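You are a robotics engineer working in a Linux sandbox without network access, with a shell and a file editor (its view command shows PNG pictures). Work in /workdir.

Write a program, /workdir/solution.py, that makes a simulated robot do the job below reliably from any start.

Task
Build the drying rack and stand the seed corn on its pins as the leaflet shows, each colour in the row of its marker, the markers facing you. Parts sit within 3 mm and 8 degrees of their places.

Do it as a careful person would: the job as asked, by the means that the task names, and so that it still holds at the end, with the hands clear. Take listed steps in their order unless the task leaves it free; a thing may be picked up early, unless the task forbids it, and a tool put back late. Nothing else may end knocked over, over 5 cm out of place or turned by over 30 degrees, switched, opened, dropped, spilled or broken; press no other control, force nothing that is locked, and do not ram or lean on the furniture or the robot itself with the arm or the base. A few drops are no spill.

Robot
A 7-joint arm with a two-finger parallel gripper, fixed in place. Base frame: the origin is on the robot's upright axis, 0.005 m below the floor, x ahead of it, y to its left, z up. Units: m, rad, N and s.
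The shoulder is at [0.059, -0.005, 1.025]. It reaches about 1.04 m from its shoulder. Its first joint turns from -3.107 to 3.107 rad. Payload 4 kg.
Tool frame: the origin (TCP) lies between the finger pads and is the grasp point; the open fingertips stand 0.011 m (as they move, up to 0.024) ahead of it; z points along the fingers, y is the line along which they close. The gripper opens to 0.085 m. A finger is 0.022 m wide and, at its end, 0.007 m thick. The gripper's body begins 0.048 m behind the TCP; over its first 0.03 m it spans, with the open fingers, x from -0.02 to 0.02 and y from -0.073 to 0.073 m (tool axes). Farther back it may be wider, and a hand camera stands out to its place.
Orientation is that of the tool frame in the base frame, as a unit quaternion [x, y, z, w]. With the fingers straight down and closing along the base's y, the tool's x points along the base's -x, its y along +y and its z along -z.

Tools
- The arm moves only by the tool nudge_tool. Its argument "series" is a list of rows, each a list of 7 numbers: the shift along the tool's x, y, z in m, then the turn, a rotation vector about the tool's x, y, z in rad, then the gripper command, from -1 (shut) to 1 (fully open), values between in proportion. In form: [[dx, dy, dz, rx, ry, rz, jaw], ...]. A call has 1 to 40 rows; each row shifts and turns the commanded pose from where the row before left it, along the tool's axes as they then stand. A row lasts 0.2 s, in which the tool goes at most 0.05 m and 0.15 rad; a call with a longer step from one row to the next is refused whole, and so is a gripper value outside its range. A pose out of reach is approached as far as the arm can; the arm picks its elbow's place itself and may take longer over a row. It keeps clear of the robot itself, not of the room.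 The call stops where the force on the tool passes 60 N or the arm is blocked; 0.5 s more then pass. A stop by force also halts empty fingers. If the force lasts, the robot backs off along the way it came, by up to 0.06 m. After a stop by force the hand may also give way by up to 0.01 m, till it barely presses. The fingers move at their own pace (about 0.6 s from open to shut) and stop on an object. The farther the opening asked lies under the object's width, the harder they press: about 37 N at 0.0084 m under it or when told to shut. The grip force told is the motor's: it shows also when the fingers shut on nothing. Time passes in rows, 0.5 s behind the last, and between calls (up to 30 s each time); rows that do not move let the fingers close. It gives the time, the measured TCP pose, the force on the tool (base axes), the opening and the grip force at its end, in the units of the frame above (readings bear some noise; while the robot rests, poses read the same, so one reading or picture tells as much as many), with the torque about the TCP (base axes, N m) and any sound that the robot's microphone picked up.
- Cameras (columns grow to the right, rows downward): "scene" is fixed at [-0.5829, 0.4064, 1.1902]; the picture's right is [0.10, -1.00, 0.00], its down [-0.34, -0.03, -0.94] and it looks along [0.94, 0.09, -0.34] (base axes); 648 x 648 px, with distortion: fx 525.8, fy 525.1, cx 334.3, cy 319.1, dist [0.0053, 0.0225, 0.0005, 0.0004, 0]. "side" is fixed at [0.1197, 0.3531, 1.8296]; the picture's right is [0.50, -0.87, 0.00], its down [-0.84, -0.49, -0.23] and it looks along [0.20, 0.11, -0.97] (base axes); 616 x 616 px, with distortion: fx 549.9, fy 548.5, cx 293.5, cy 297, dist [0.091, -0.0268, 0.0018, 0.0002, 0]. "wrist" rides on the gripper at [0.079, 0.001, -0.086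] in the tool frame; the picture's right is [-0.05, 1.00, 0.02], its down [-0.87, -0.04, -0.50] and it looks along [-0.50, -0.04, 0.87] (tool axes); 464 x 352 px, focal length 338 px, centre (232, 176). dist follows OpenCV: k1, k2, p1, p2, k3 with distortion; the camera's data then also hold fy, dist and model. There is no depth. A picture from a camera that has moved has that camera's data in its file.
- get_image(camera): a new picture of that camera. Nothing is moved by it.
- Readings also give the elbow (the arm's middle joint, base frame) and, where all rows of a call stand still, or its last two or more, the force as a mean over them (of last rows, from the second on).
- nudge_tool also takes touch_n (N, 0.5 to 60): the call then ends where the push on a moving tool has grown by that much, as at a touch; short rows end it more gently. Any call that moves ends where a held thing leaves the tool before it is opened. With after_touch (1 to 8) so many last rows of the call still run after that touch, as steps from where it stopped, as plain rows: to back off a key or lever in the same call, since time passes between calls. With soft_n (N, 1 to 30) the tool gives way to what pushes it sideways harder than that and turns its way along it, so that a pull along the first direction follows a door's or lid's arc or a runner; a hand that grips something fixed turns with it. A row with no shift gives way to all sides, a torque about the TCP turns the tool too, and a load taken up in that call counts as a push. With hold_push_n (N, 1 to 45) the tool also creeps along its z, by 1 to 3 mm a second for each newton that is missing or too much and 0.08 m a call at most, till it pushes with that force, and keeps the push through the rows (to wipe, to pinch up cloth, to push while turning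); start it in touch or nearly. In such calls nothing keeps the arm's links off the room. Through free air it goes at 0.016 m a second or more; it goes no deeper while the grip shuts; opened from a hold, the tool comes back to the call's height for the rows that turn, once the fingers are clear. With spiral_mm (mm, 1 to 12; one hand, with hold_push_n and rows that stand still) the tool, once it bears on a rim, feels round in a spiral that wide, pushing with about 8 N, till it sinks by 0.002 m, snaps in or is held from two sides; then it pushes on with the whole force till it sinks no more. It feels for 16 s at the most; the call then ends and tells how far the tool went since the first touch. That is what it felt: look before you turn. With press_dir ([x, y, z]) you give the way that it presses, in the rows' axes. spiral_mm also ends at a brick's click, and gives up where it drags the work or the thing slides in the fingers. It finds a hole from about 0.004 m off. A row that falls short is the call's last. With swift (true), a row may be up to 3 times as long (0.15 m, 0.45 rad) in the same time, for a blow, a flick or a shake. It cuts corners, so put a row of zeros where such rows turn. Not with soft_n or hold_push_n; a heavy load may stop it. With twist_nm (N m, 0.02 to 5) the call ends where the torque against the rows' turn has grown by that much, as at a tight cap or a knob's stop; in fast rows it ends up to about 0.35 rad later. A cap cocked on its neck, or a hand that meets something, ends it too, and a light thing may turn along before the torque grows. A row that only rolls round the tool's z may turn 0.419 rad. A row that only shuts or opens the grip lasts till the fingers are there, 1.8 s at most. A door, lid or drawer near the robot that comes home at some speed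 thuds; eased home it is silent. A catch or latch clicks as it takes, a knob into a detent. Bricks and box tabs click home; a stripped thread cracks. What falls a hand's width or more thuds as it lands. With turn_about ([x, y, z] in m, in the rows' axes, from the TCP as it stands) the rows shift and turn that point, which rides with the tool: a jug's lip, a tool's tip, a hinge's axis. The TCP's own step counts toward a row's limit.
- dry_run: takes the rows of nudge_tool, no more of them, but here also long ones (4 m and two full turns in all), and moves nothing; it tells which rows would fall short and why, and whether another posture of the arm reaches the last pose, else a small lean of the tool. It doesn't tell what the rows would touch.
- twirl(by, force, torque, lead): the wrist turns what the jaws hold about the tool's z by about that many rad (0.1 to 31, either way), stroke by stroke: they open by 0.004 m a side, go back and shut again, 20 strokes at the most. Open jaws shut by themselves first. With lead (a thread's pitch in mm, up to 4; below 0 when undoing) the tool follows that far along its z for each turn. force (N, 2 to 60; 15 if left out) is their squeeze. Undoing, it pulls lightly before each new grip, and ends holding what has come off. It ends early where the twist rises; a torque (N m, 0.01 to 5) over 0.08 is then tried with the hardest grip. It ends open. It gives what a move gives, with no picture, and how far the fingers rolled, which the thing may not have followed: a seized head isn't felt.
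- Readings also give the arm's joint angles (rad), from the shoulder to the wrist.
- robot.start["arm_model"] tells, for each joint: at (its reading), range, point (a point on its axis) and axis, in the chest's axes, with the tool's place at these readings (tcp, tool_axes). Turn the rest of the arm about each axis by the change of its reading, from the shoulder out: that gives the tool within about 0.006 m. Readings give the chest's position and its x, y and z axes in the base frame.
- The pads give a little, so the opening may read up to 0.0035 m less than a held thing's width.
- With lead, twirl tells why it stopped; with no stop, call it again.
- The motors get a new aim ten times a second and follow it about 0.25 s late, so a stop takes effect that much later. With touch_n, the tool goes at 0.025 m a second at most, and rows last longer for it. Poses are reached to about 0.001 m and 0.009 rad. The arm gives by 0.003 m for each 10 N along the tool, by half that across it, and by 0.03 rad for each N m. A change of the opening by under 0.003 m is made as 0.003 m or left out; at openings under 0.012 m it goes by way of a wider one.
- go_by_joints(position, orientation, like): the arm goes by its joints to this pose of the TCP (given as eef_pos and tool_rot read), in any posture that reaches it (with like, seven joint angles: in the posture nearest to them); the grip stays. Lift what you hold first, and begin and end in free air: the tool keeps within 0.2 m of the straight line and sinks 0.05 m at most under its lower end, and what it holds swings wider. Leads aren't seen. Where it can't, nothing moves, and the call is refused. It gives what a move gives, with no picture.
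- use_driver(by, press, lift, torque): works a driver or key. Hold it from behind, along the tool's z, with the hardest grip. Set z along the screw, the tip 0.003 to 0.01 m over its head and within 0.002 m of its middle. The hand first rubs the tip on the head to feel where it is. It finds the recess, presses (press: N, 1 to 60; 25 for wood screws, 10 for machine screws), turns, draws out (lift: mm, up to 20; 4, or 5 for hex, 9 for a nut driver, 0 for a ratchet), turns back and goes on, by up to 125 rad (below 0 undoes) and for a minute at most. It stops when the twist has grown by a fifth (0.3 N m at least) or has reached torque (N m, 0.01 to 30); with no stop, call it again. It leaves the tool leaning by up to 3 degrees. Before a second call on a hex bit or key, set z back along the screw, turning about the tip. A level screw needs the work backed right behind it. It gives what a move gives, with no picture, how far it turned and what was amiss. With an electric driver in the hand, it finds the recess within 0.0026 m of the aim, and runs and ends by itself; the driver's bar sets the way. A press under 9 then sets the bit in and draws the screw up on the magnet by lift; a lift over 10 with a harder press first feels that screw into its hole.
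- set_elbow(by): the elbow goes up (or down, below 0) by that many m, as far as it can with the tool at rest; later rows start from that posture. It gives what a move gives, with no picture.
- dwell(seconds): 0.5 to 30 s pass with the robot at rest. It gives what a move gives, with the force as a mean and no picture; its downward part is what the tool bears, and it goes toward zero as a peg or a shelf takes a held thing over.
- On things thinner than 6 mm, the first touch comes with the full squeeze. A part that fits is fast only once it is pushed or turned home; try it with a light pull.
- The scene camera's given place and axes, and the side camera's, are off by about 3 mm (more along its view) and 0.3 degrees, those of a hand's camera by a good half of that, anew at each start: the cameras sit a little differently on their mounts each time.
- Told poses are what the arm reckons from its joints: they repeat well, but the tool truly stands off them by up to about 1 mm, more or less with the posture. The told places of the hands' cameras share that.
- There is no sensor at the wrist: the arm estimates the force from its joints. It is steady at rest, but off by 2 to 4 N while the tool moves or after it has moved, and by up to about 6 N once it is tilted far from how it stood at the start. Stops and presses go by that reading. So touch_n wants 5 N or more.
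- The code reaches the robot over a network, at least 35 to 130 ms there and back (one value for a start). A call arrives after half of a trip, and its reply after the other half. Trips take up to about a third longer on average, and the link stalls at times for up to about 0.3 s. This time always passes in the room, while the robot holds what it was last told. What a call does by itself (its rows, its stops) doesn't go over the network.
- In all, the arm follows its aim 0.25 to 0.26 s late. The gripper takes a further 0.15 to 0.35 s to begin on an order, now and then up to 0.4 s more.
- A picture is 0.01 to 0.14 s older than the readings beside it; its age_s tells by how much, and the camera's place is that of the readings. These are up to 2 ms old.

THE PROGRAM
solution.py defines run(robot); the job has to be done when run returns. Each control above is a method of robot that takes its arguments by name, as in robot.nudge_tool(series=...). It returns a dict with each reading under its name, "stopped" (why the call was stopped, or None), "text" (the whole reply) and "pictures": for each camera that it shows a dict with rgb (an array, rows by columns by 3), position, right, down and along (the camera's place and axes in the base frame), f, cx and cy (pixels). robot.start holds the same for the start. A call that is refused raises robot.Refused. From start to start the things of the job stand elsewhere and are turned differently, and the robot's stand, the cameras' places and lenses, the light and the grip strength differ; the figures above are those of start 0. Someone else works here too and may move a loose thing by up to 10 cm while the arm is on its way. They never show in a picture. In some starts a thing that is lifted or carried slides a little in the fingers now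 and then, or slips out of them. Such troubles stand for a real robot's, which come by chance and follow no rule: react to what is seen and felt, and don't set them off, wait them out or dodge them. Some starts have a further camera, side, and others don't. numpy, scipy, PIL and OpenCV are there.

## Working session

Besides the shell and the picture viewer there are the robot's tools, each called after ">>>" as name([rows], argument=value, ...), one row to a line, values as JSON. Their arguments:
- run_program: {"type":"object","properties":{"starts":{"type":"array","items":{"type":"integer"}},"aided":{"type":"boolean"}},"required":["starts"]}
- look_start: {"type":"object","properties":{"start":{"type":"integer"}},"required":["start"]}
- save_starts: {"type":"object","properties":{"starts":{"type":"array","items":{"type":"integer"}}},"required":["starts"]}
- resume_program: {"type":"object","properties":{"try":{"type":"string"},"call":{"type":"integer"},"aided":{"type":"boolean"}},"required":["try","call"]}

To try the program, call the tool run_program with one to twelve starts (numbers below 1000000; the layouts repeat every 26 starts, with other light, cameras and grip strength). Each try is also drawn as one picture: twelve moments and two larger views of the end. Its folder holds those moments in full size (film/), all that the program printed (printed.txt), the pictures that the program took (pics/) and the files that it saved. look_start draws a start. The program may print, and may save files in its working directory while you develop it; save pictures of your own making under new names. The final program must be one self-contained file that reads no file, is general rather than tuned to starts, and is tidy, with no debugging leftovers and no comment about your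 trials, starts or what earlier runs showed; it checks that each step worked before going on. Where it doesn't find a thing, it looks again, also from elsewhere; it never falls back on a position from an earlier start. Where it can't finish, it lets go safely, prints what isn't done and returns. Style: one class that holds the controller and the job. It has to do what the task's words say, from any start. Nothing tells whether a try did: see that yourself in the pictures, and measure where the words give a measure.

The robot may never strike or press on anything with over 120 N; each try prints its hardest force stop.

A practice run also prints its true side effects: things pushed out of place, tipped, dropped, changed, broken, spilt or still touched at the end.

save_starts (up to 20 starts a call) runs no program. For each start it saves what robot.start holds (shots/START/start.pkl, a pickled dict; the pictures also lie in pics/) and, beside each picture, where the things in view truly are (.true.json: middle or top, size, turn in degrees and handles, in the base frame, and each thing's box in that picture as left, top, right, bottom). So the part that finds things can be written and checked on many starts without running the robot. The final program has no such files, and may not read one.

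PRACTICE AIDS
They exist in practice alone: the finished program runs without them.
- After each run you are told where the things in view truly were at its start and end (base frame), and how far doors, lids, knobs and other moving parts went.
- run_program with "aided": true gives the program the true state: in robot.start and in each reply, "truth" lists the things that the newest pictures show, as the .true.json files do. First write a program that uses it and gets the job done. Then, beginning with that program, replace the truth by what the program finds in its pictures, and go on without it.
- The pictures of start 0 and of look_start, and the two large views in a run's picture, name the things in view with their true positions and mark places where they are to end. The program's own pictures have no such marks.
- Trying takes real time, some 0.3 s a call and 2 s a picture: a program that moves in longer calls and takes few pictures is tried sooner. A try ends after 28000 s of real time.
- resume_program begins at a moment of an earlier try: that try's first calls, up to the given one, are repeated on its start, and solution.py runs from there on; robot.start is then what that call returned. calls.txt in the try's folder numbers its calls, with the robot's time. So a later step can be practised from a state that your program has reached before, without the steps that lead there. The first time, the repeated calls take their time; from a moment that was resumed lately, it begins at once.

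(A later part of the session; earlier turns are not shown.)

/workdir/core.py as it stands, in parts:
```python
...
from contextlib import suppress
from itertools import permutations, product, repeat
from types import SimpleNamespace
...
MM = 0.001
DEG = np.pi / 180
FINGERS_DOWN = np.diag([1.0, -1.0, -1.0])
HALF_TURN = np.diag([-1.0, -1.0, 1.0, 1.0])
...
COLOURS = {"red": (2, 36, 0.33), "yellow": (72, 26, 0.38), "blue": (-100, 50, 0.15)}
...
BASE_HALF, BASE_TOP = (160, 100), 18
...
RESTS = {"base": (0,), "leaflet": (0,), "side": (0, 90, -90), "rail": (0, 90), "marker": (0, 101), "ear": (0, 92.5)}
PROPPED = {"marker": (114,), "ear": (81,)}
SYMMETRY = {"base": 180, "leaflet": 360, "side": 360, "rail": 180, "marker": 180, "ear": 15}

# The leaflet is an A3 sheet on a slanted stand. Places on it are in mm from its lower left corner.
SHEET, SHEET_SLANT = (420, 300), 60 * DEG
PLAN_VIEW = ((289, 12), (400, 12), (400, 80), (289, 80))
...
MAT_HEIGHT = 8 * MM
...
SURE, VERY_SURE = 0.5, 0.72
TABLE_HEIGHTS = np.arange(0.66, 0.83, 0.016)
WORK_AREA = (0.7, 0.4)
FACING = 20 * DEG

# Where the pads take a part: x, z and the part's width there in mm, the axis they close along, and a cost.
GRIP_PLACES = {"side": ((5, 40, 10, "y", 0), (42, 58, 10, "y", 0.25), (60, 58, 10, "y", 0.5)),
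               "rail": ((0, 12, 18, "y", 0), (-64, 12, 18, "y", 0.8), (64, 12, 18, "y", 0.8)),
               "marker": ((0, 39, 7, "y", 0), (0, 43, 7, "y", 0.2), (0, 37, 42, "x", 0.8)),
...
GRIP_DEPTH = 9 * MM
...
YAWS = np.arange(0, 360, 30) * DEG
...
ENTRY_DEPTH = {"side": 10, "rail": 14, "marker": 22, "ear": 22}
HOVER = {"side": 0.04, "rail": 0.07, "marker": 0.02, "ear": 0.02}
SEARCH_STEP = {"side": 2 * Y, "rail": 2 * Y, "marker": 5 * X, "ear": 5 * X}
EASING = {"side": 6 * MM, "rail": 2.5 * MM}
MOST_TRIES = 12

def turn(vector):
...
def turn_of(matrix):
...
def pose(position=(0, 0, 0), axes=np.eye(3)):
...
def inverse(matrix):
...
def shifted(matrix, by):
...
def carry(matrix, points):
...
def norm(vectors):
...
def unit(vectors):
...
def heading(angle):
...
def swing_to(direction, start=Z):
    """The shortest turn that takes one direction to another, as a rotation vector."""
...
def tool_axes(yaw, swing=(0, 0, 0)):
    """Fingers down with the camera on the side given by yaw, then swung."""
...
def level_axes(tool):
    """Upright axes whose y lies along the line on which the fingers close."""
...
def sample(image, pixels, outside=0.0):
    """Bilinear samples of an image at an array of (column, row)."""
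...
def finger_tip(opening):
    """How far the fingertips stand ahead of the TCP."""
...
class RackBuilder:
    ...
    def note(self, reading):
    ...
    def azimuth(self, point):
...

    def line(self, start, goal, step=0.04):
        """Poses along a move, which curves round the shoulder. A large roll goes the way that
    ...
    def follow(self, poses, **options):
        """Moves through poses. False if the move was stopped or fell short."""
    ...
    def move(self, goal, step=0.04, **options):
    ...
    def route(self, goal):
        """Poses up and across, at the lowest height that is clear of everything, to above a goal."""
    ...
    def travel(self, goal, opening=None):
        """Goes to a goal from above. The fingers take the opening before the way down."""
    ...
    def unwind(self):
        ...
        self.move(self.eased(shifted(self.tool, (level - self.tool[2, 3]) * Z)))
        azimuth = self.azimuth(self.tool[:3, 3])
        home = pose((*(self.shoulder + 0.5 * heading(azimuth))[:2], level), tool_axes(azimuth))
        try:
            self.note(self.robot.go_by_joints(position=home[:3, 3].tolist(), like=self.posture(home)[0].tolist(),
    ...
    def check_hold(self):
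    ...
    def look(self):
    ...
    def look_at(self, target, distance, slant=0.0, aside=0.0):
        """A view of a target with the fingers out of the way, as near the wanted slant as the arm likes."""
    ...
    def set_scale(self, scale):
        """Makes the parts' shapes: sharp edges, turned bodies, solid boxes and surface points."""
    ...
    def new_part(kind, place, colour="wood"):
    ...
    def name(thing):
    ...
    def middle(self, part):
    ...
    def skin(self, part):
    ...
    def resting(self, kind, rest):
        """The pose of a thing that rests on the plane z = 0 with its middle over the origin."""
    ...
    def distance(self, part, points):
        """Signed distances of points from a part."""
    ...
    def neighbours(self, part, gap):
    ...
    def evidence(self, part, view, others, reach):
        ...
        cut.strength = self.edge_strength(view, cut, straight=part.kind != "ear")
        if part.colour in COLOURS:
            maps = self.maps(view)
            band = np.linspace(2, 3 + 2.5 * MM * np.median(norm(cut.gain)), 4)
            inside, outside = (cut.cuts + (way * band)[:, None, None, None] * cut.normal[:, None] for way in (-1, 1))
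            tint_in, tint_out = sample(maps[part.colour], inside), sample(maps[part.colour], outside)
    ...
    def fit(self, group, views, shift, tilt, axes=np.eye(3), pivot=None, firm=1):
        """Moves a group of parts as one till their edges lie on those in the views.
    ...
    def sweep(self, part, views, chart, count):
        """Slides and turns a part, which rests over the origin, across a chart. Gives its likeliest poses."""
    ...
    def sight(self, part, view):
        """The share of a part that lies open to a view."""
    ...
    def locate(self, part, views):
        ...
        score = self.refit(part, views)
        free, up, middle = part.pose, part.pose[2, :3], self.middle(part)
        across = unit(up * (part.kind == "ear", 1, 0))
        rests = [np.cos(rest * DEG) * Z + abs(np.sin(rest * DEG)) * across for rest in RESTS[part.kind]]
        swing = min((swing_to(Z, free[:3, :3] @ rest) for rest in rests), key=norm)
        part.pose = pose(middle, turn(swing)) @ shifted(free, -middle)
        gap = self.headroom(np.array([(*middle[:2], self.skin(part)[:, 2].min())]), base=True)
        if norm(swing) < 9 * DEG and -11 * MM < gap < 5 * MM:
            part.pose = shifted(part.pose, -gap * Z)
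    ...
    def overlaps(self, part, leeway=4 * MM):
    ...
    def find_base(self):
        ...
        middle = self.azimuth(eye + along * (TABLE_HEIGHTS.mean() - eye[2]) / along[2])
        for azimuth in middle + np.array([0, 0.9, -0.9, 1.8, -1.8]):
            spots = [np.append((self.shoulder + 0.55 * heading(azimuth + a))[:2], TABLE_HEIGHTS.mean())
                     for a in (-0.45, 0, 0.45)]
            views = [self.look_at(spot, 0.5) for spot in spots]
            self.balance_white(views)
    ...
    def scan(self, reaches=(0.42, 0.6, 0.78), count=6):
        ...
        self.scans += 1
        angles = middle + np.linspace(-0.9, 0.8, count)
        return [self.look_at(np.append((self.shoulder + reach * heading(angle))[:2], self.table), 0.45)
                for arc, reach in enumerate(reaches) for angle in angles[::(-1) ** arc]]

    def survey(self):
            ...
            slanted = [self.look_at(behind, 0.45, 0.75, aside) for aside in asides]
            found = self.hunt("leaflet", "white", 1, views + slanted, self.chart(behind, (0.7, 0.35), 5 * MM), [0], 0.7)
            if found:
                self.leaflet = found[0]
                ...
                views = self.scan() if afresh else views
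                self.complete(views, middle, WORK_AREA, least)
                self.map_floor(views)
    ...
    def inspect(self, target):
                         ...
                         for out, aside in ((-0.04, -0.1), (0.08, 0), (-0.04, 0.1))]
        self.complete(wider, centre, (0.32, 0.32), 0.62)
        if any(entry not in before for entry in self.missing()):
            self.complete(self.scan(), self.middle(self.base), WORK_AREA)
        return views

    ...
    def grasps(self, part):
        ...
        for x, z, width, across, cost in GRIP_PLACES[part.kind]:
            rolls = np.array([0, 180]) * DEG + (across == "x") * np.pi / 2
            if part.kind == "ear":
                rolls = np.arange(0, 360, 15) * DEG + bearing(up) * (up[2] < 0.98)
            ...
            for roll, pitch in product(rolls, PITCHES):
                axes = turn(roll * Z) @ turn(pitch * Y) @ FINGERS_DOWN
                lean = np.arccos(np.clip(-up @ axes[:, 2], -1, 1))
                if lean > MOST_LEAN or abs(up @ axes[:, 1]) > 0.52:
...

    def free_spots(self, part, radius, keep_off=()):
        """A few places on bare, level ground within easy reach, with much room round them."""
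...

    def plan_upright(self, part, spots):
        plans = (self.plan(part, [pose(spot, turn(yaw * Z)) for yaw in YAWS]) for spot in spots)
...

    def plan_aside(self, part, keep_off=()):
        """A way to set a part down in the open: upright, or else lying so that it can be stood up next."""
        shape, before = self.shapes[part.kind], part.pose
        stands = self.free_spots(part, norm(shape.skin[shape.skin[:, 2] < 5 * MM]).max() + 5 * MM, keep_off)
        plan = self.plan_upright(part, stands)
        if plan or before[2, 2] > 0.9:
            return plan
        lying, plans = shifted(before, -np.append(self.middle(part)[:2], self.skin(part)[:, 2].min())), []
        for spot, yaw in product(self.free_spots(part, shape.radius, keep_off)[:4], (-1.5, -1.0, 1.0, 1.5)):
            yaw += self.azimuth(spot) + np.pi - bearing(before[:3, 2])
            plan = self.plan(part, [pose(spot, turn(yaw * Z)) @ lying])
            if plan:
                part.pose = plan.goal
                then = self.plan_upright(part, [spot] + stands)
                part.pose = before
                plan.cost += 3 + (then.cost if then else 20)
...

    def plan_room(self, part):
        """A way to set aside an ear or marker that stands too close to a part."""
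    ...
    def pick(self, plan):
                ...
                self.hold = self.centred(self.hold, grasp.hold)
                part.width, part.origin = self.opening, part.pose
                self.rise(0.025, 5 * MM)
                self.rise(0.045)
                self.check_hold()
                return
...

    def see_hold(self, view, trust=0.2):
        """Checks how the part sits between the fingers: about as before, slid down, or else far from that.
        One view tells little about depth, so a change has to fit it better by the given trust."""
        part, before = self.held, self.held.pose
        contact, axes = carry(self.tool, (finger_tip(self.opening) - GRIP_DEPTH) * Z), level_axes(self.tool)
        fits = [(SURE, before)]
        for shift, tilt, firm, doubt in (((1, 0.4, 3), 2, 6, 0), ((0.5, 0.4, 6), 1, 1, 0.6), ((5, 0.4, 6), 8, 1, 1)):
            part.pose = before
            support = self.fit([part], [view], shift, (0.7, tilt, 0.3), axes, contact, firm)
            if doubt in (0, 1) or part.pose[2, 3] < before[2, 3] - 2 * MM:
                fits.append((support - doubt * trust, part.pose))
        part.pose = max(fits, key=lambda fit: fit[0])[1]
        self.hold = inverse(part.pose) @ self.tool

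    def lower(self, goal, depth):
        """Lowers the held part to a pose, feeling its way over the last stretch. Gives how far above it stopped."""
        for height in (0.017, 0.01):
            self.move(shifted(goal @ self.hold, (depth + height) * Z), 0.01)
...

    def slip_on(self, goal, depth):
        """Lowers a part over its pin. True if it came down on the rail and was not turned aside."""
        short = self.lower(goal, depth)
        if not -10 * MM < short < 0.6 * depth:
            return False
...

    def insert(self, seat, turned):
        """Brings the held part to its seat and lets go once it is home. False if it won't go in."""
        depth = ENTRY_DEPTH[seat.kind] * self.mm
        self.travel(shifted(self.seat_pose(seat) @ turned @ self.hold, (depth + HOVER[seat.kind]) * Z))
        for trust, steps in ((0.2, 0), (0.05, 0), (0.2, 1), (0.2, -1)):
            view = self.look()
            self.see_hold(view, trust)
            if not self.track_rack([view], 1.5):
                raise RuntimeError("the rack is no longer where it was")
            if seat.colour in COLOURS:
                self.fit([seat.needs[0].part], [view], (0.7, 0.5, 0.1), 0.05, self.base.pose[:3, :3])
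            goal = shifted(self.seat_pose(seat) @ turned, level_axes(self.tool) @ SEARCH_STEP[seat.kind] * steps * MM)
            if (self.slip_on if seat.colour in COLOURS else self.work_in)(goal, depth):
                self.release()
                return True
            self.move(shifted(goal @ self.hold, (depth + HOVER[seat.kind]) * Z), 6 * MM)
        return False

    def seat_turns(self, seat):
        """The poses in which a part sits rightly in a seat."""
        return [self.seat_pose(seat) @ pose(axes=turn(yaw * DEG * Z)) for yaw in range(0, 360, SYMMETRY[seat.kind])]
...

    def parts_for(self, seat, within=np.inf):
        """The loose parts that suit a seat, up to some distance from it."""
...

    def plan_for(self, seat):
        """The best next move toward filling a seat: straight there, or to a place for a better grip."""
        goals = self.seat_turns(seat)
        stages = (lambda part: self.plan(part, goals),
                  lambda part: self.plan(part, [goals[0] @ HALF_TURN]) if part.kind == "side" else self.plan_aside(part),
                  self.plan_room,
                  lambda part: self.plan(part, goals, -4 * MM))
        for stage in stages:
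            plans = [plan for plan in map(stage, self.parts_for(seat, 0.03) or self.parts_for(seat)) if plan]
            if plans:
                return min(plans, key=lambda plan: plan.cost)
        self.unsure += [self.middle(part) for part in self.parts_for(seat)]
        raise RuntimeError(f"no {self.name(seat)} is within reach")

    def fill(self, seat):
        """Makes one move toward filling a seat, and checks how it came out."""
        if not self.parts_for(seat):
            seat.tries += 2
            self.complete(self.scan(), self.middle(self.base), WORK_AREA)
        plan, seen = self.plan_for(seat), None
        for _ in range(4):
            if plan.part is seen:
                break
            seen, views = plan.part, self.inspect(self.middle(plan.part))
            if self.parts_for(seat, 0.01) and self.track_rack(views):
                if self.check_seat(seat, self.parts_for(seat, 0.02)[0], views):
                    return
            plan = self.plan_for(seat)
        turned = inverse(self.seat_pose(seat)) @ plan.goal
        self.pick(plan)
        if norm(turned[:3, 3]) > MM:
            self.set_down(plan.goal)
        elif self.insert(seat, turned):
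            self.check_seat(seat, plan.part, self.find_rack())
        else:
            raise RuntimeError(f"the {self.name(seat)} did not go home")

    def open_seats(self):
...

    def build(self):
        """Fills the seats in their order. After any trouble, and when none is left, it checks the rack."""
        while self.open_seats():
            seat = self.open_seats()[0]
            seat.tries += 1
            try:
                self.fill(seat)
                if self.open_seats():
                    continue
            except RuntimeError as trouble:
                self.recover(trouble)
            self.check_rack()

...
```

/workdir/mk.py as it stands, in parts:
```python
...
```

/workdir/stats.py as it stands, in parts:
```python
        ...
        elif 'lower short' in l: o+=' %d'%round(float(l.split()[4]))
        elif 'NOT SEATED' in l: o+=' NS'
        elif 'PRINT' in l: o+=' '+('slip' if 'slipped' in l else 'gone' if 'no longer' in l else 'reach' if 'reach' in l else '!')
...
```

```bash
cd /workdir && export OMP_NUM_THREADS=1 && cat ed.py && cat > e1.py <<'E'
from ed import *
sub('''SEARCH_STEP = {"side": 2 * Y, "rail": 2 * Y, "marker": 5 * X, "ear": 5 * X}\n''','')
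sub('''PROPPED = {"marker": (114,), "ear": (81,)}
''','''PROPPED = {"marker": (114,), "ear": (81,)}
''')
sub('''
# The leaflet is an A3''','''# Where a part that has fallen on other things is looked for: turns about x and about y, and heights in mm.
TUMBLES = {"side": ((-110, -90, -70, -45, 45, 70, 90, 110), (-12, 0, 12), (5, 25)),
           "rail": ((0, 45, 90, 115), (-8, 0, 8), (5, 25, 45, 70)),
           "marker": ((0, 35, 70, 101, 135, 170), (-50, 0, 50), (5, 20, 40, 60, 80)),
           "ear": ((10, 30, 50, 70, 92, 112, 135, 160), (0,), (5, 20, 35, 50, 65, 80))}

# The leaflet is an A3''')
sub('''FACING = 20 * DEG
''','''FACING = 20 * DEG
# Farther to the left than this, the bent arm comes near the robot's own mast.
LEFTMOST = 92 * DEG
''')
sub('''        azimuth = self.azimuth(self.tool[:3, 3])
        home = pose((*(self.shoulder + 0.5 * heading(azimuth))[:2], level), tool_axes(azimuth))
''','''        azimuth = min(self.azimuth(self.tool[:3, 3]), LEFTMOST - 0.2)
        home = pose(self.spot(azimuth, 0.5, level), tool_axes(azimuth))
''')
sub('''    def line(self, start, goal''','''    def spot(self, azimuth, reach, height):
        """A point on an arc round the shoulder, kept away from the mast."""
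        return np.append((self.shoulder + reach * heading(min(azimuth, LEFTMOST)))[:2], height)

    def line(self, start, goal''')
sub('''        for azimuth in middle + np.array([0, 0.9, -0.9, 1.8, -1.8]):
            spots = [np.append((self.shoulder + 0.55 * heading(azimuth + a))[:2], TABLE_HEIGHTS.mean())
                     for a in (-0.45, 0, 0.45)]
''','''        for azimuth in middle + np.array([0, -0.7, 0.3, -1.5, 1.0]):
            spots = [self.spot(azimuth + aside, 0.55, TABLE_HEIGHTS.mean()) for aside in (-0.45, 0, 0.45)]
''')
sub('''        angles = middle + np.linspace(-0.9, 0.8, count)
        return [self.look_at(np.append((self.shoulder + reach * heading(angle))[:2], self.table), 0.45)
''','''        angles = np.linspace(middle - 0.9, min(middle + 0.8, LEFTMOST), count)
        return [self.look_at(self.spot(angle, reach, self.table), 0.45)
''')
meth('resting','''    def resting(self, kind, roll, pitch, ground):
        """The pose of a thing that rests at some height over the table, with its middle over the origin."""
        shape, axes = self.shapes[kind], turn(pitch * DEG * Y) @ turn(roll * DEG * X)
        return pose((*-(axes @ shape.middle)[:2], self.table + ground - (shape.skin @ axes[2]).min()), axes)
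''')
meth('hunt','''    def hunt(self, kind, colour, count, views, chart, rests, least, slack=3.0):
        """Searches views for so many more parts of a kind and colour that rest in one of some poses,
        give or take some mm, and adds those that it is sure of."""
        guesses = []
        for rest in rests:
            places = self.sweep(self.new_part(kind, rest, colour), views, chart, 40)
            parts = (self.new_part(kind, place, colour) for place in places)
            guesses += islice((part for part in parts if not self.overlaps(part, 12 * MM)),
                              min(3 + 3 * count, 100 // len(rests) + count - 1))
        guesses += [self.new_part(kind, self.seat_pose(seat) @ pose(axes=turn(yaw / 2 * Z)), colour)
                    for seat in self.open_seats() if seat.kind == kind for yaw in (YAWS if kind == "marker" else [0])]

        def rate(part):
            if slack > 3:
                self.refit(part, views, slack)
            return self.refit(part, views) * min(1, 0.6 + 0.2 * sum(self.sight(part, view) for view in views))

        found = []
        for score, part in sorted(zip(map(rate, guesses), guesses), key=lambda pair: -pair[0]):
            if len(found) < count and score > max(least, self.proof_needed(part)) and not self.overlaps(part):
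                found.append(part)
                self.parts.append(part)
        return found
''')
sub('from itertools import permutations','from itertools import islice, permutations')
sub('''            found = self.hunt("leaflet", "white", 1, views + slanted, self.chart(behind, (0.7, 0.35), 5 * MM), [0], 0.7)
''','''            chart, standing = self.chart(behind, (0.7, 0.35), 5 * MM), self.resting("leaflet", 0, 0, 0)
            found = self.hunt("leaflet", "white", 1, views + slanted, chart, [standing], 0.7)
''')
meth('complete','''    def complete(self, views, centre, half, least, fallen=False):
        """Searches views for the parts that are missing: resting on the table, a mat or the base,
        or else fallen on other things."""
        chart = self.chart(centre, half, (3 if fallen else 2) * MM)
        grounds = (0, MAT_HEIGHT) + (BASE_TOP * self.mm,) * bool(self.seats)
        for kind, colour, count in self.missing():
            ways = list(product(RESTS[kind] + PROPPED.get(kind, ()), [0], grounds))
            if fallen:
                ways += [(roll, pitch, height * MM) for roll, pitch, height in product(*TUMBLES[kind])]
            rests = [self.resting(kind, *way) for way in ways]
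            self.hunt(kind, colour, count, views, chart, rests, least, 7 if fallen else 3)
            chart.layers = {key: layer for key, layer in chart.layers.items() if key[0] in ("seen", "cos", "sin")}

    def search(self, views, centre=None):
        """Searches views for parts that were lost, round a point or else all over the work area."""
        area = (self.middle(self.base), WORK_AREA) if centre is None else (centre, (0.3, 0.3))
        self.complete(views, *area, VERY_SURE)
        self.complete(views, *area, 0.55 if centre is None else 0.62, fallen=True)
''')
sub('''        self.complete(wider, centre, (0.32, 0.32), 0.62)
        if any(entry not in before for entry in self.missing()):
            self.complete(self.scan(), self.middle(self.base), WORK_AREA)
''','''        self.search(wider, centre)
        if any(entry not in before for entry in self.missing()):
            self.search(self.scan())
''')
meth('see_hold','''    def see_hold(self, view, trust=0.2):
        """Checks how the part sits between the fingers: about as before, slid down, or else far from that.
        One view tells little about depth, so a change has to fit it better by the given trust. An ear
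        shows too vague an outline from there, and is left to the touch."""
        part, before = self.held, self.held.pose
        if part.kind == "ear":
            return
        contact, axes = carry(self.tool, (finger_tip(self.opening) - GRIP_DEPTH) * Z), level_axes(self.tool)
        fits = [(SURE, before)]
        for shift, tilt, firm, doubt in (((1, 0.4, 3), 2, 6, 0), ((0.5, 0.4, 6), 1, 1, 0.6), ((5, 0.4, 6), 8, 1, 1)):
            part.pose = before
            support = self.fit([part], [view], shift, (0.7, tilt, 0.3), axes, contact, firm)
            if doubt in (0, 1) or part.pose[2, 3] < before[2, 3] - 2 * MM:
                fits.append((support - doubt * trust, part.pose))
        part.pose = max(fits, key=lambda fit: fit[0])[1]
        self.hold = inverse(part.pose) @ self.tool
''')
meth('lower','''    def lower(self, goal, depth, beyond=12 * MM):
        """Lowers the held part to a pose, feeling its way over the last stretch. Gives how far above it stopped."""
        for height in (0.02, 0.012):
            self.move(shifted(goal @ self.hold, (depth + height) * Z), 0.01)
        return self.press(goal, beyond)
''')
meth('press','''    def press(self, goal, beyond=12 * MM):
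        tool = goal @ self.hold
        self.move(shifted(tool, -beyond * Z), 2 * MM, touch_n=8)
        self.check_hold()
        return self.tool[2, 3] - tool[2, 3]
''')
meth('slip_on','''    def slip_on(self, goal, depth):
        """Lowers a part over its pin to just above the rail, so as not to jolt the rack. True if the pin went in."""
        return self.lower(goal, depth, -1.5 * MM) < depth / 2
''')
meth('insert','''    def insert(self, seat, turned):
        """Brings the held part to its seat and lets go once it is home. False if it won't go in."""
        depth, on_pin = ENTRY_DEPTH[seat.kind] * self.mm, seat.colour in COLOURS
        hover = (depth + HOVER[seat.kind]) * Z
        retries = [(0.2, heading(2.4 * seat.tries))] if on_pin else [(0.05, 0 * Y), (0.2, Y), (0.2, -Y)]
        self.travel(shifted(self.seat_pose(seat) @ turned @ self.hold, hover))
        for trust, aside in [(0.2, 0 * Y)] + retries:
            view = self.look()
            self.see_hold(view, trust)
            if not self.track_rack([view], 1.5):
                raise RuntimeError("the rack is no longer where it was")
            if on_pin:
                self.fit([seat.needs[0].part], [view], (0.7, 0.5, 0.1), 0.05, self.base.pose[:3, :3])
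            goal = self.seat_pose(seat) @ pose(2 * MM * aside) @ turned
            if (self.slip_on if on_pin else self.work_in)(goal, depth):
                self.release()
                return True
            self.move(shifted(goal @ self.hold, hover), 6 * MM)
        return False
''')
sub('''"marker": 0.02, "ear": 0.02}''','''"marker": 0.025, "ear": 0.025}''')
sub('MOST_TRIES = 12','MOST_TRIES = 20')
meth('plan_room','''    def plan_room(self, part, goals):
        """A way to set aside something that is in a part's way: best the one thing without which the
        part can be taken. A rail is cleared before it is lifted out."""
        def frees(other):
            parts, self.parts = self.parts, [kept for kept in self.parts if kept is not other]
            plan = self.plan(part, goals) or self.plan_aside(part)
            self.parts = parts
            return plan

        gaps = [(self.distance(part, self.skin(other)).min(), other) for other in self.neighbours(part, 0.06)]
        near = [other for gap, other in sorted(gaps, key=lambda pair: pair[0]) if gap < 0.06]
        small = [other for other in near if other.colour in COLOURS]
        rails = [other for other in near if other.kind == "rail" and self.middle(other)[2] > self.middle(part)[2]]
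        loads = [seat.part for rail in rails[:1] for seat in self.seats
                 if seat.part and any(needed.part is rail for needed in seat.needs)]
        choices = chain(filter(frees, small), loads or rails[:1], small)
        return next(filter(None, map(self.plan_aside, choices)), None)
''')
sub('from itertools import islice','from itertools import chain, islice')
meth('parts_for','''    def parts_for(self, seat):
        """The loose parts that suit a seat, the nearest first."""
        parts = [part for part in self.loose() if (part.kind, part.colour) == (seat.kind, seat.colour)]
        return sorted(parts, key=lambda part: norm((part.pose - self.seat_pose(seat))[:3, 3]))

    def strays(self, seat):
        """Those of them that lie or stand within the rack."""
        into, half = inverse(self.base.pose), np.multiply(BASE_HALF, self.mm)
        return [part for part in self.parts_for(seat) if (abs(carry(into, self.middle(part))[:2]) < half).all()]

    def found_seated(self, seat):
        """Takes a close look at a part that may sit in a seat already. True if it does."""
        def at_seat():
            return [part for part in self.parts_for(seat) if norm((part.pose - self.seat_pose(seat))[:3, 3]) < 0.015]

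        if not at_seat():
            return False
        views = self.inspect(self.middle(at_seat()[0]))
        return bool(at_seat()) and self.track_rack(views) and self.check_seat(seat, at_seat()[0], views)
''')
meth('plan_for','''    def plan_for(self, seat):
        """The best next move toward filling a seat: straight there, to a place for a better grip,
        or one that makes room."""
        goals = self.seat_turns(seat) if all(other.part for other in seat.needs) else []
        reverse = [goal @ HALF_TURN for goal in goals if seat.kind == "side"]
        stages = (lambda part: self.plan(part, goals),
                  lambda part: self.plan(part, reverse) or self.plan_aside(part),
                  lambda part: self.plan_room(part, goals),
                  lambda part: self.plan(part, goals, -4 * MM))
        for stage in stages:
            plans = [plan for plan in map(stage, self.strays(seat)[:1] or self.parts_for(seat)) if plan]
            if plans:
                return min(plans, key=lambda plan: plan.cost)
        seat.tries += 3
        self.unsure += [self.middle(part) for part in self.parts_for(seat)]
        raise RuntimeError(f"no {self.name(seat)} is within reach")
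''')
meth('fill','''    def fill(self, seat):
        """Makes one move toward filling a seat, and checks how it came out."""
        if not self.parts_for(seat):
            seat.tries += 2
            self.search(self.scan())
        if self.found_seated(seat):
            return
        plan, seen = self.plan_for(seat), None
        for _ in range(4):
            if plan.part is not seen:
                seen = plan.part
                self.inspect(self.middle(seen))
                plan = self.plan_for(seat)
        turned = inverse(self.seat_pose(seat)) @ plan.goal
        self.pick(plan)
        if norm(turned[:3, 3]) > MM:
            self.set_down(plan.goal)
        elif self.insert(seat, turned):
            seat.part, plan.part.seat = plan.part, seat
            self.check_rack()
        else:
            raise RuntimeError(f"the {self.name(seat)} did not go home")
''')
sub('''                part.width, part.origin = self.opening, part.pose
''','''                part.width, part.origin = self.opening, part.pose
                if part.seat:
                    part.seat.part = part.seat = None
''')
meth('build','''    def build(self):
        """Fills the seats in their order; but a part that has strayed into the rack is dealt with first."""
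        while self.open_seats():
            urgent = [seat for seat in self.seats if not seat.part and seat.tries < MOST_TRIES and self.strays(seat)]
            seat = (urgent or self.open_seats())[0]
            seat.tries += 1
            try:
                self.fill(seat)
            except RuntimeError as trouble:
                self.recover(trouble)
                self.check_rack()
''')
E
python3 e1.py && python3 mk.py && grep -n "parts_for(seat, \|SEARCH_STEP\|self.complete(" src/*.py
```

```text
import glob
def sub(a,b):
    fs=[f for f in glob.glob('/workdir/src/*.py') if a in open(f).read()]
    assert len(fs)==1,(fs,a[:70]); s=open(fs[0]).read(); assert s.count(a)==1,(s.count(a),a[:70]); open(fs[0],'w').write(s.replace(a,b))
def meth(name,new):
    """replace a whole method/function (new may be '' or hold several)"""
    import re
    for f in glob.glob('/workdir/src/*.py'):
        s=open(f).read(); m=re.search(r'^( *)(@staticmethod\n *)?def %s\(.*\n((\1 .*)?\n)*'%name,s,re.M)
        if m:
            new=new.strip('\n'); open(f,'w').write(s[:m.start()]+(new+('\n\n' if m.group(1) else '\n\n\n') if new else '')+s[m.end():]); return
    assert 0,name
src/50_scene.py:78:                self.complete(views, middle, WORK_AREA, least)
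src/50_scene.py:102:        self.complete(views, *area, VERY_SURE)
src/50_scene.py:103:        self.complete(views, *area, 0.55 if centre is None else 0.62, fallen=True)
```

```bash
cd /workdir && export OMP_NUM_THREADS=1 && cat > e2.py <<'E'
from ed import *
sub('''(60, 58, 10, "y", 0.5)),''','''(60, 58, 10, "y", 0.5), (13, 32, 64, "z", 1)),''')
sub('''(64, 12, 18, "y", 0.8)),''','''(64, 12, 18, "y", 0.8), (0, 31, 68, "x", 3)),''')
sub('''            rolls = np.array([0, 180]) * DEG + (across == "x") * np.pi / 2
''','''            face = turn(-np.sign(up[1]) * (across == "z") * np.pi / 2 * X)
            rolls = np.array([0, 180]) * DEG + (across == "x") * np.pi / 2
''')
sub('''                axes = turn(roll * Z) @ turn(pitch * Y) @ FINGERS_DOWN
''','''                axes = face @ turn(roll * Z) @ turn(pitch * Y) @ FINGERS_DOWN
''')
meth('free_spots','''    def free_places(self, part, stance, keep_off=()):
        """Finds a few spots within easy reach and with much room round them. Gives for each the
        poses in which a part, turned to a stance, rests there on bare and level ground."""
        floor, places, skin = self.floor, self.floor.places, self.shapes[part.kind].skin
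        rest = self.resting(part.kind, stance, 0)
        foot = skin[carry(rest, skin)[:, 2] < 8 * MM]
        level = self.gaps(~floor.bare | (floor.table == 0) | (abs(self.gaps(floor.mats)) < 3 * MM))
        room = self.gaps(self.footprint([*keep_off, *(self.skin(other) for other in self.parts if other is not part)]))
        score = (np.minimum(room, 0.12) + np.minimum(level, 0.04) - 0.04 * norm(places - self.middle(part))
                 - 0.5 * np.maximum(abs(norm((places - self.shoulder)[..., :2]) - 0.56) - 0.05, 0))
        score[(level < 0.014) | (room < 0.026)] = -np.inf
        turned = [pose(axes=turn(yaw * Z)) @ rest for yaw in YAWS]
        found = [[self.base.pose @ pose(BASE_TOP * self.mm * Z) @ place for place in turned]] * (part.kind == "side")
        while len(found) < 6 and score.max() > -np.inf:
            spot = places[np.unravel_index(score.argmax(), score.shape)]
            fitting = [place for place in pose(spot) @ turned
                       if sample(level, self.cells(carry(place, foot))).min() > 2 * MM
                       and sample(room, self.cells(carry(place, skin))).min() > 0.012]
            found += [fitting] * bool(fitting)
            score[norm(places - spot) < (0.08 if fitting else 0.025)] = -np.inf
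        return found
''')
meth('plan_upright','''    def stands(self, part, keep_off=()):
        """Free places for a part to stand in. A side that lies flat is stood on its high end first."""
        flat = part.kind == "side" and abs(part.pose[2, 1]) > 0.5
        return self.free_places(part, turn(flat * np.pi / 2 * Y), keep_off)

    def first_plan(self, part, places):
        return next(filter(None, (self.plan(part, goals) for goals in places)), None)
''')
meth('plan_aside','''    def plan_aside(self, part, keep_off=()):
        """A way to set a part down in the open: standing, or else lying so that it can be stood up next."""
        before, stands = part.pose, self.stands(part, keep_off)
        plan, plans = self.first_plan(part, stands), []
        if plan or before[2, 2] > 0.9:
            return plan
        for goals in self.free_places(part, self.nearest_rest(part) @ before[:3, :3], keep_off)[:3]:
            for plan in filter(None, (self.plan(part, [goal]) for goal in goals)):
                part.pose = plan.goal
                then = self.first_plan(part, stands[:2])
                part.pose = before
                plan.cost += 3 + (then.cost if then else 20)
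                plans.append(plan)
        return min(plans, key=lambda plan: plan.cost, default=None)
''')
meth('resting','''    def resting(self, kind, axes, height):
        """The pose of a thing, turned to some axes, that rests at a height with its middle over the origin."""
        shape = self.shapes[kind]
        return pose((*-(axes @ shape.middle)[:2], height - (shape.skin @ axes[2]).min()), axes)

    @staticmethod
    def nearest_rest(part):
        """The least turn after which a part could rest on level ground."""
        across = unit(part.pose[2, :3] * (part.kind == "ear", 1, 0))
        ups = [np.cos(rest * DEG) * Z + abs(np.sin(rest * DEG)) * across for rest in RESTS[part.kind]]
        return turn(min((swing_to(Z, part.pose[:3, :3] @ up) for up in ups), key=norm))
''')
sub('''        free, up, middle = part.pose, part.pose[2, :3], self.middle(part)
        across = unit(up * (part.kind == "ear", 1, 0))
        rests = [np.cos(rest * DEG) * Z + abs(np.sin(rest * DEG)) * across for rest in RESTS[part.kind]]
        swing = min((swing_to(Z, free[:3, :3] @ rest) for rest in rests), key=norm)
        part.pose = pose(middle, turn(swing)) @ shifted(free, -middle)
''','''        free, swing, middle = part.pose, self.nearest_rest(part), self.middle(part)
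        part.pose = pose(middle, swing) @ shifted(free, -middle)
''')
sub('if norm(swing) < 9 * DEG and','if norm(turn_of(swing)) < 9 * DEG and')
sub('self.resting("leaflet", 0, 0, 0)','self.resting("leaflet", np.eye(3), self.table)')
sub('''            rests = [self.resting(kind, *way) for way in ways]
''','''            rests = [self.resting(kind, turn(pitch * DEG * Y) @ turn(roll * DEG * X), self.table + ground)
                     for roll, pitch, ground in ways]
''')
sub('''        if part.colour in COLOURS:
            stands = [pose(spot, turn(yaw * Z)) for spot in self.free_spots(part, 0.02) for yaw in YAWS]
            stands = [goal for goal in stands if self.clearance(goal @ self.hold, self.opening + 0.01, part) > 6 * MM]
''','''        if part.kind != "side":
            stands = [goal for goal in chain(*self.stands(part))
                      if self.clearance(goal @ self.hold, self.opening + 0.01, part) > 6 * MM]
''')
E
python3 e2.py && python3 mk.py && cat > x_drop.py <<'E'
class Dropper(Dev):
    def travel(s, goal, opening=None):
        if s.held and _sys._getframe(1).f_code.co_name == "insert":
            k = [q is s.cur for q in s.seats].index(True)
            if k in s.drops:
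                s.drops.remove(k); R = s.route(goal); n = max(1, int(len(R) * s.rng.uniform(*WHERE)) - 2)
                steps = [inverse(a) @ b for a, b in zip([s.tool] + R, R)][:n + 2] + [np.eye(4)] * 2
                rows = [[float(v) for v in (*st[:3, 3], *turn_of(st), -1 if i < n else min(1, (s.opening + .012) / .0425 - 1))] for i, st in enumerate(steps)]
                s.note(s.robot.nudge_tool(series=rows[:40])); s.follow([s.tool] * 2)
                L("DROP", k, s.name(s.held), n, len(R), P(s.held.pose)); s.check_hold()
        super().travel(goal, opening)
    def fill(s, seat):
        s.cur = seat; super().fill(seat)
        if SPY.t > 4000: raise ValueError("too long")
WHERE = (0.2, 1.1)
def main(b):
    b.__class__ = Dropper; b.rng = np.random.default_rng(int(abs(b.tool[:3, 3]).sum() * 1e6))
    b.drops = [b.rng.integers(0, 5), b.rng.integers(5, 11), b.rng.integers(11, 17)]; L("drops", b.drops); b.run()
E
sed -i "s/elif 'NOT SEATED' in l/elif 'DROP' in l: o+=' DROP'\n        elif 'NOT SEATED' in l/" stats.py
cat > t_flat.py <<'E'
from ds import *
import time,sys
run='runs/012_start50'; states,floor=pickle.load(open(run+'/states.pkl','rb'))
b=mkb()
def load(k):
    b.__dict__.update(pickle.loads([s for s in states if s[1]=='fill'][k][2])); b.floor=floor; b.set_scale(b.scale)
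def P(T): return "[%.0f %.0f %.0f up %s]"%(*(T[:3,3]*1e3),T[2,:3].round(1))
for k,kind,roll in((0,'side',90),(0,'side',-90),(3,'rail',90)):
  for yaw in (0,90,180,270):
    load(k); seat=b.open_seats()[0]; ps=b.parts_for(seat); p=ps[0]; b.parts=[q for q in b.parts if not any(q is r for r in ps[1:])]
    m=b.middle(p); m=m if kind=='rail' else b.middle(b.base)
    p.pose=pose((*m[:2],0),turn(yaw*DEG*Z))@b.resting(kind,turn(roll*DEG*X),b.table+(.008 if kind=='rail' else .018*b.scale)); o=[]; t=time.time()
    for i in range(4):
        try: pl=b.plan_for(seat)
        except RuntimeError as e: o.append('FAIL'); break
        o.append('%s c%.1f w%.0f %s'%(pl.part.kind,pl.cost,pl.grasp.width*1e3,P(pl.goal))); pl.part.pose=pl.goal
        if any(np.allclose(pl.goal,g) for g in b.seat_turns(seat)): break
    print(kind,roll,yaw,'%.0fs'%(time.time()-t),*o)
E
python3 t_flat.py
```

```text
side 90 0 2s side c4.2 w60 [282 407 839 up [-1.  0.  0.]] FAIL
side 90 90 5s side c10.1 w60 [288 489 763 up [-0.  1. -0.]] side c4.2 w60 [282 407 839 up [-1.  0.  0.]] FAIL
side 90 180 2s side c4.2 w60 [309 482 839 up [-1. -0.  0.]] FAIL
side 90 270 2s side c4.5 w60 [282 407 839 up [-1.  0.  0.]] FAIL
side -90 0 3s side c4.2 w60 [309 482 839 up [-1. -0.  0.]] FAIL
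side -90 90 5s side c10.1 w60 [309 482 763 up [ 0. -1.  0.]] side c4.2 w60 [288 489 839 up [-1. -0. -0.]] FAIL
side -90 180 3s side c4.2 w60 [309 482 839 up [-1. -0.  0.]] FAIL
side -90 270 2s side c4.4 w60 [309 482 839 up [-1. -0.  0.]] FAIL
rail 90 0 3s FAIL
rail 90 90 9s rail c0.8 w17 [436 345 742 up [0. 0. 1.]] FAIL
rail 90 180 4s FAIL
rail 90 270 2s rail c5.3 w64 [192 349 742 up [0. 0. 1.]] rail c0.0 w17 [287 447 797 up [-0. -0.  1.]]
```

```bash
cd /workdir && export OMP_NUM_THREADS=1 && cat > /tmp/d.py <<'E'
exec(open('/workdir/t_flat.py').read().split('for k,kind')[0])
load(0); seat=b.open_seats()[0]; p=b.parts_for(seat)[0]
p.pose=pose((*b.middle(b.base)[:2],0))@b.resting('side',turn(90*DEG*X),b.table+.018*b.scale)
p.pose=b.plan_for(seat).goal; g=b.seat_turns(seat)[0]
print(p.pose, b.azimuth(p.pose[:3,3]))
for G in b.grasps(p):
    print((G.hold[:3,3]*1e3).round(),G.hold[:3,2],G.hold[:3,0],G.width,*['%.2f'%x for x in (b.effort(p.pose@G.hold),b.effort(g@G.hold),b.effort(g@HALF_TURN@G.hold),b.clearance(p.pose@G.hold,.016,p),b.clearance(g@G.hold,.016,p))])
E
cp /tmp/d.py d_tmp.py; python3 d_tmp.py | head -40
```

```text
[[-0.   -1.    0.08  0.28]
 [ 0.    0.08  1.    0.41]
 [-1.    0.    0.    0.84]
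 [ 0.    0.    0.    1.  ]] 1.0717711516428383
[-5.  0. 49.] [ 0.64  0.   -0.77] [0.77 0.   0.64] 0.009418556696435354 inf inf inf 0.03 0.01
[-7.  0. 47.] [ 0.77  0.   -0.64] [0.64 0.   0.77] 0.009418556696435354 inf inf inf 0.04 0.01
[-8.  0. 45.] [ 0.87  0.   -0.5 ] [0.5  0.   0.87] 0.009418556696435354 0.52 inf inf 0.04 0.01
[-5.  0. 49.] [ 0.64 -0.   -0.77] [-0.77  0.   -0.64] 0.009418556696435354 inf inf inf 0.04 0.01
[-7.  0. 47.] [ 0.77 -0.   -0.64] [-0.64  0.   -0.77] 0.009418556696435354 inf inf inf 0.04 0.01
[-8.  0. 45.] [ 0.87 -0.   -0.5 ] [-0.5   0.   -0.87] 0.009418556696435354 0.96 inf inf 0.04 0.01
[30.  0. 66.] [ 0.64  0.   -0.77] [0.77 0.   0.64] 0.009418556696435354 inf inf 1.48 0.00 0.03
[28.  0. 64.] [ 0.77  0.   -0.64] [0.64 0.   0.77] 0.009418556696435354 inf inf inf 0.03 0.03
[27.  0. 62.] [ 0.87  0.   -0.5 ] [0.5  0.   0.87] 0.009418556696435354 0.48 inf inf 0.03 0.03
[30.  0. 66.] [ 0.64 -0.   -0.77] [-0.77  0.   -0.64] 0.009418556696435354 inf inf 1.29 0.03 0.03
[28.  0. 64.] [ 0.77 -0.   -0.64] [-0.64  0.   -0.77] 0.009418556696435354 inf inf inf 0.03 0.03
[47.  0. 66.] [ 0.64  0.   -0.77] [0.77 0.   0.64] 0.009418556696435354 inf inf 1.48 -0.01 0.03
[45.  0. 64.] [ 0.77  0.   -0.64] [0.64 0.   0.77] 0.009418556696435354 inf inf inf 0.01 0.03
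[44.  0. 62.] [ 0.87  0.   -0.5 ] [0.5  0.   0.87] 0.009418556696435354 0.43 inf inf 0.01 0.03
[47.  0. 66.] [ 0.64 -0.   -0.77] [-0.77  0.   -0.64] 0.009418556696435354 inf inf 0.97 0.01 0.03
[ 6.  7. 30.] [ 0.64 -0.77 -0.  ] [0.77 0.64 0.  ] 0.06027876285718626 1.02 inf inf 0.04 -0.09
[ 5.  6. 30.] [ 0.77 -0.64 -0.  ] [0.64 0.77 0.  ] 0.06027876285718626 0.70 inf inf 0.04 -0.09
[ 4.  5. 30.] [ 0.87 -0.5  -0.  ] [0.5  0.87 0.  ] 0.06027876285718626 0.43 inf inf 0.04 -0.09
[ 4. -5. 30.] [0.87 0.5  0.  ] [-0.5   0.87  0.  ] 0.06027876285718626 0.56 inf inf 0.04 -0.09
[ 6. -7. 30.] [0.71 0.71 0.  ] [-0.71  0.71  0.  ] 0.06027876285718626 1.03 inf inf 0.04 -0.09
[ 6.  7. 30.] [ 0.64 -0.77 -0.  ] [-0.77 -0.64 -0.  ] 0.06027876285718626 1.24 inf inf 0.04 -0.09
[ 5.  6. 30.] [ 0.77 -0.64 -0.  ] [-0.64 -0.77 -0.  ] 0.06027876285718626 0.79 inf inf 0.04 -0.09
[ 4.  5. 30.] [ 0.87 -0.5  -0.  ] [-0.5  -0.87 -0.  ] 0.06027876285718626 0.44 inf inf 0.04 -0.09
[ 4. -5. 30.] [0.87 0.5  0.  ] [ 0.5  -0.87 -0.  ] 0.06027876285718626 0.43 inf inf 0.04 -0.09
[ 6. -7. 30.] [0.71 0.71 0.  ] [ 0.71 -0.71 -0.  ] 0.06027876285718626 0.85 inf inf 0.04 -0.09
```

```bash
cd /workdir && export OMP_NUM_THREADS=1 && cat > e3.py <<'E'
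from ed import *
sub('''            face = turn(-np.sign(up[1]) * (across == "z") * np.pi / 2 * X)
''','''            face = turn(np.copysign(np.pi / 2, -up[1]) * (across == "z") * X)
''')
meth('plan_aside','''    def plan_aside(self, part, keep_off=()):
        """A way to set a part down in the open: upright, or else so that it can be stood up next."""
        before, places = part.pose, self.stands(part, keep_off)
        plan, plans = self.first_plan(part, places), []
        if before[2, 2] > 0.9 or plan and plan.goal[2, 2] > 0.9:
            return plan
        if not plan:
            places = self.free_places(part, self.nearest_rest(part) @ before[:3, :3], keep_off)
        for plan in filter(None, (self.plan(part, [goal]) for goal in chain(*places[:3]))):
            part.pose = plan.goal
            then = self.first_plan(part, self.stands(part, keep_off)[:2])
            part.pose = before
            plan.cost += 3 + (then.cost if then else 20)
            plans.append(plan)
        return min(plans, key=lambda plan: plan.cost, default=None)
''')
E
python3 e3.py && python3 mk.py && sed -i 's/for yaw in (0,90,180,270)/for yaw in ((0,90,180,270) if kind=="side" else (50,70,230,250))/; s/range(4)/range(5)/' t_flat.py && python3 t_flat.py; rm -f d_tmp.py
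```

```text
side 90 0 4s side c8.9 w60 [-45 607 830 up [-1.  0.  0.]] side c2.9 w9 [389 375 749 up [ 0. -0.  1.]] side c0.7 w9 [389 375 749 up [-0.  0.  1.]]
side 90 90 8s side c10.1 w60 [288 489 763 up [-0.  1. -0.]] side c9.0 w60 [-45 607 830 up [-1.  0.  0.]] side c2.9 w9 [389 375 749 up [ 0. -0.  1.]] side c0.7 w9 [389 375 749 up [-0.  0.  1.]]
side 90 180 4s side c8.9 w60 [-45 607 830 up [-1.  0.  0.]] side c2.9 w9 [389 375 749 up [ 0. -0.  1.]] side c0.7 w9 [389 375 749 up [-0.  0.  1.]]
side 90 270 3s side c9.3 w60 [-45 607 830 up [-1.  0.  0.]] side c2.9 w9 [389 375 749 up [ 0. -0.  1.]] side c0.7 w9 [389 375 749 up [-0.  0.  1.]]
side -90 0 5s side c8.8 w60 [403 589 822 up [-1.  0.  0.]] side c4.8 w9 [389 375 749 up [ 0. -0.  1.]] side c0.7 w9 [389 375 749 up [-0.  0.  1.]]
side -90 90 9s side c10.1 w60 [309 482 763 up [ 0. -1.  0.]] side c8.8 w60 [403 589 822 up [-1.  0.  0.]] side c4.8 w9 [389 375 749 up [ 0. -0.  1.]] side c0.7 w9 [389 375 749 up [-0.  0.  1.]]
side -90 180 5s side c8.8 w60 [403 589 822 up [-1.  0.  0.]] side c4.8 w9 [389 375 749 up [ 0. -0.  1.]] side c0.7 w9 [389 375 749 up [-0.  0.  1.]]
side -90 270 4s side c9.0 w60 [403 589 822 up [-1.  0.  0.]] side c4.8 w9 [389 375 749 up [ 0. -0.  1.]] side c0.7 w9 [389 375 749 up [-0.  0.  1.]]
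rail 90 50 3s FAIL
rail 90 70 3s FAIL
rail 90 230 3s FAIL
rail 90 250 2s rail c5.9 w64 [192 349 742 up [0. 0. 1.]] rail c0.0 w17 [287 447 797 up [-0. -0.  1.]]
```

```bash
cd /workdir && export OMP_NUM_THREADS=1 && cat > d_tmp.py <<'E'
exec(open('/workdir/t_flat.py').read().split('for k,kind')[0])
for yaw in (50,230):
  load(3); seat=b.open_seats()[0]; ps=b.parts_for(seat); p=ps[0]; b.parts=[q for q in b.parts if not any(q is r for r in ps[1:])]
  p.pose=pose((*b.middle(p)[:2],0),turn(yaw*DEG*Z))@b.resting('rail',turn(90*DEG*X),b.table+.008)
  print(P(p.pose), b.azimuth(p.pose[:3,3]),[len(g) for g in b.stands(p)],[len(g) for g in b.free_places(p,p.pose[:3,:3])]); gs=b.seat_turns(seat)
  for G in b.grasps(p):
    if G.hold[2,2]<-.5: print((G.hold[:3,3]*1e3).round(),G.hold[:3,2],G.hold[:3,0],*['%.3f'%x for x in (G.width,b.effort(p.pose@G.hold),b.clearance(p.pose@G.hold,.07,p),*[b.effort(g@G.hold) for g in gs],*[b.clearance(g@G.hold,.07,p) for g in gs])])
E
python3 d_tmp.py
```

```text
[51 595 759 up [0. 1. 0.]] 1.586479330239576 [4, 2, 2, 2, 2] [2, 1, 1, 1, 1]
[ 0. 14. 36.] [-0.   -0.64 -0.77] [ 0.    0.77 -0.64] 0.064 1.301 -0.013 inf inf 0.040 0.025
[ 0. 14. 36.] [-0.   -0.64 -0.77] [-0.   -0.77  0.64] 0.064 1.044 -0.018 inf inf 0.040 0.025
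[80 571 759 up [0. 1. 0.]] 1.536585017612524 [4, 2, 2, 2, 2] [2, 1, 1, 1, 1]
[ 0. 14. 36.] [-0.   -0.64 -0.77] [ 0.    0.77 -0.64] 0.064 inf 0.012 inf inf 0.040 0.025
[ 0. 14. 36.] [-0.   -0.64 -0.77] [-0.   -0.77  0.64] 0.064 inf 0.007 inf inf 0.040 0.025
```

```bash
cd /workdir && export OMP_NUM_THREADS=1 && cat > e4.py <<'E'
from ed import *
meth('stands','''    def stands(self, part, keep_off=()):
        """Free places for a part to stand in. A side that lies flat is stood on its high end first,
        and a rail that has rolled over only has to be rolled most of the way back."""
        lying = np.round(part.pose[2, 1])
        stance = {"side": abs(lying) * 90 * Y, "rail": lying * 25 * X}.get(part.kind, 0 * Z)
        return self.free_places(part, turn(stance * DEG), keep_off)
''')
E
python3 e4.py && python3 mk.py && sed -i "s/((0,'side',90),(0,'side',-90),(3,'rail',90))/((3,'rail',90),)/" t_flat.py && python3 t_flat.py; rm -f d_tmp.py; python3 mk.py dev.py x_drop.py
```

```text
rail 90 50 3s FAIL
rail 90 70 3s FAIL
rail 90 230 2s FAIL
rail 90 250 1s rail c5.1 w64 [46 594 754 up [0.  0.4 0.9]] rail c0.5 w17 [287 447 797 up [-0. -0.  1.]]
```

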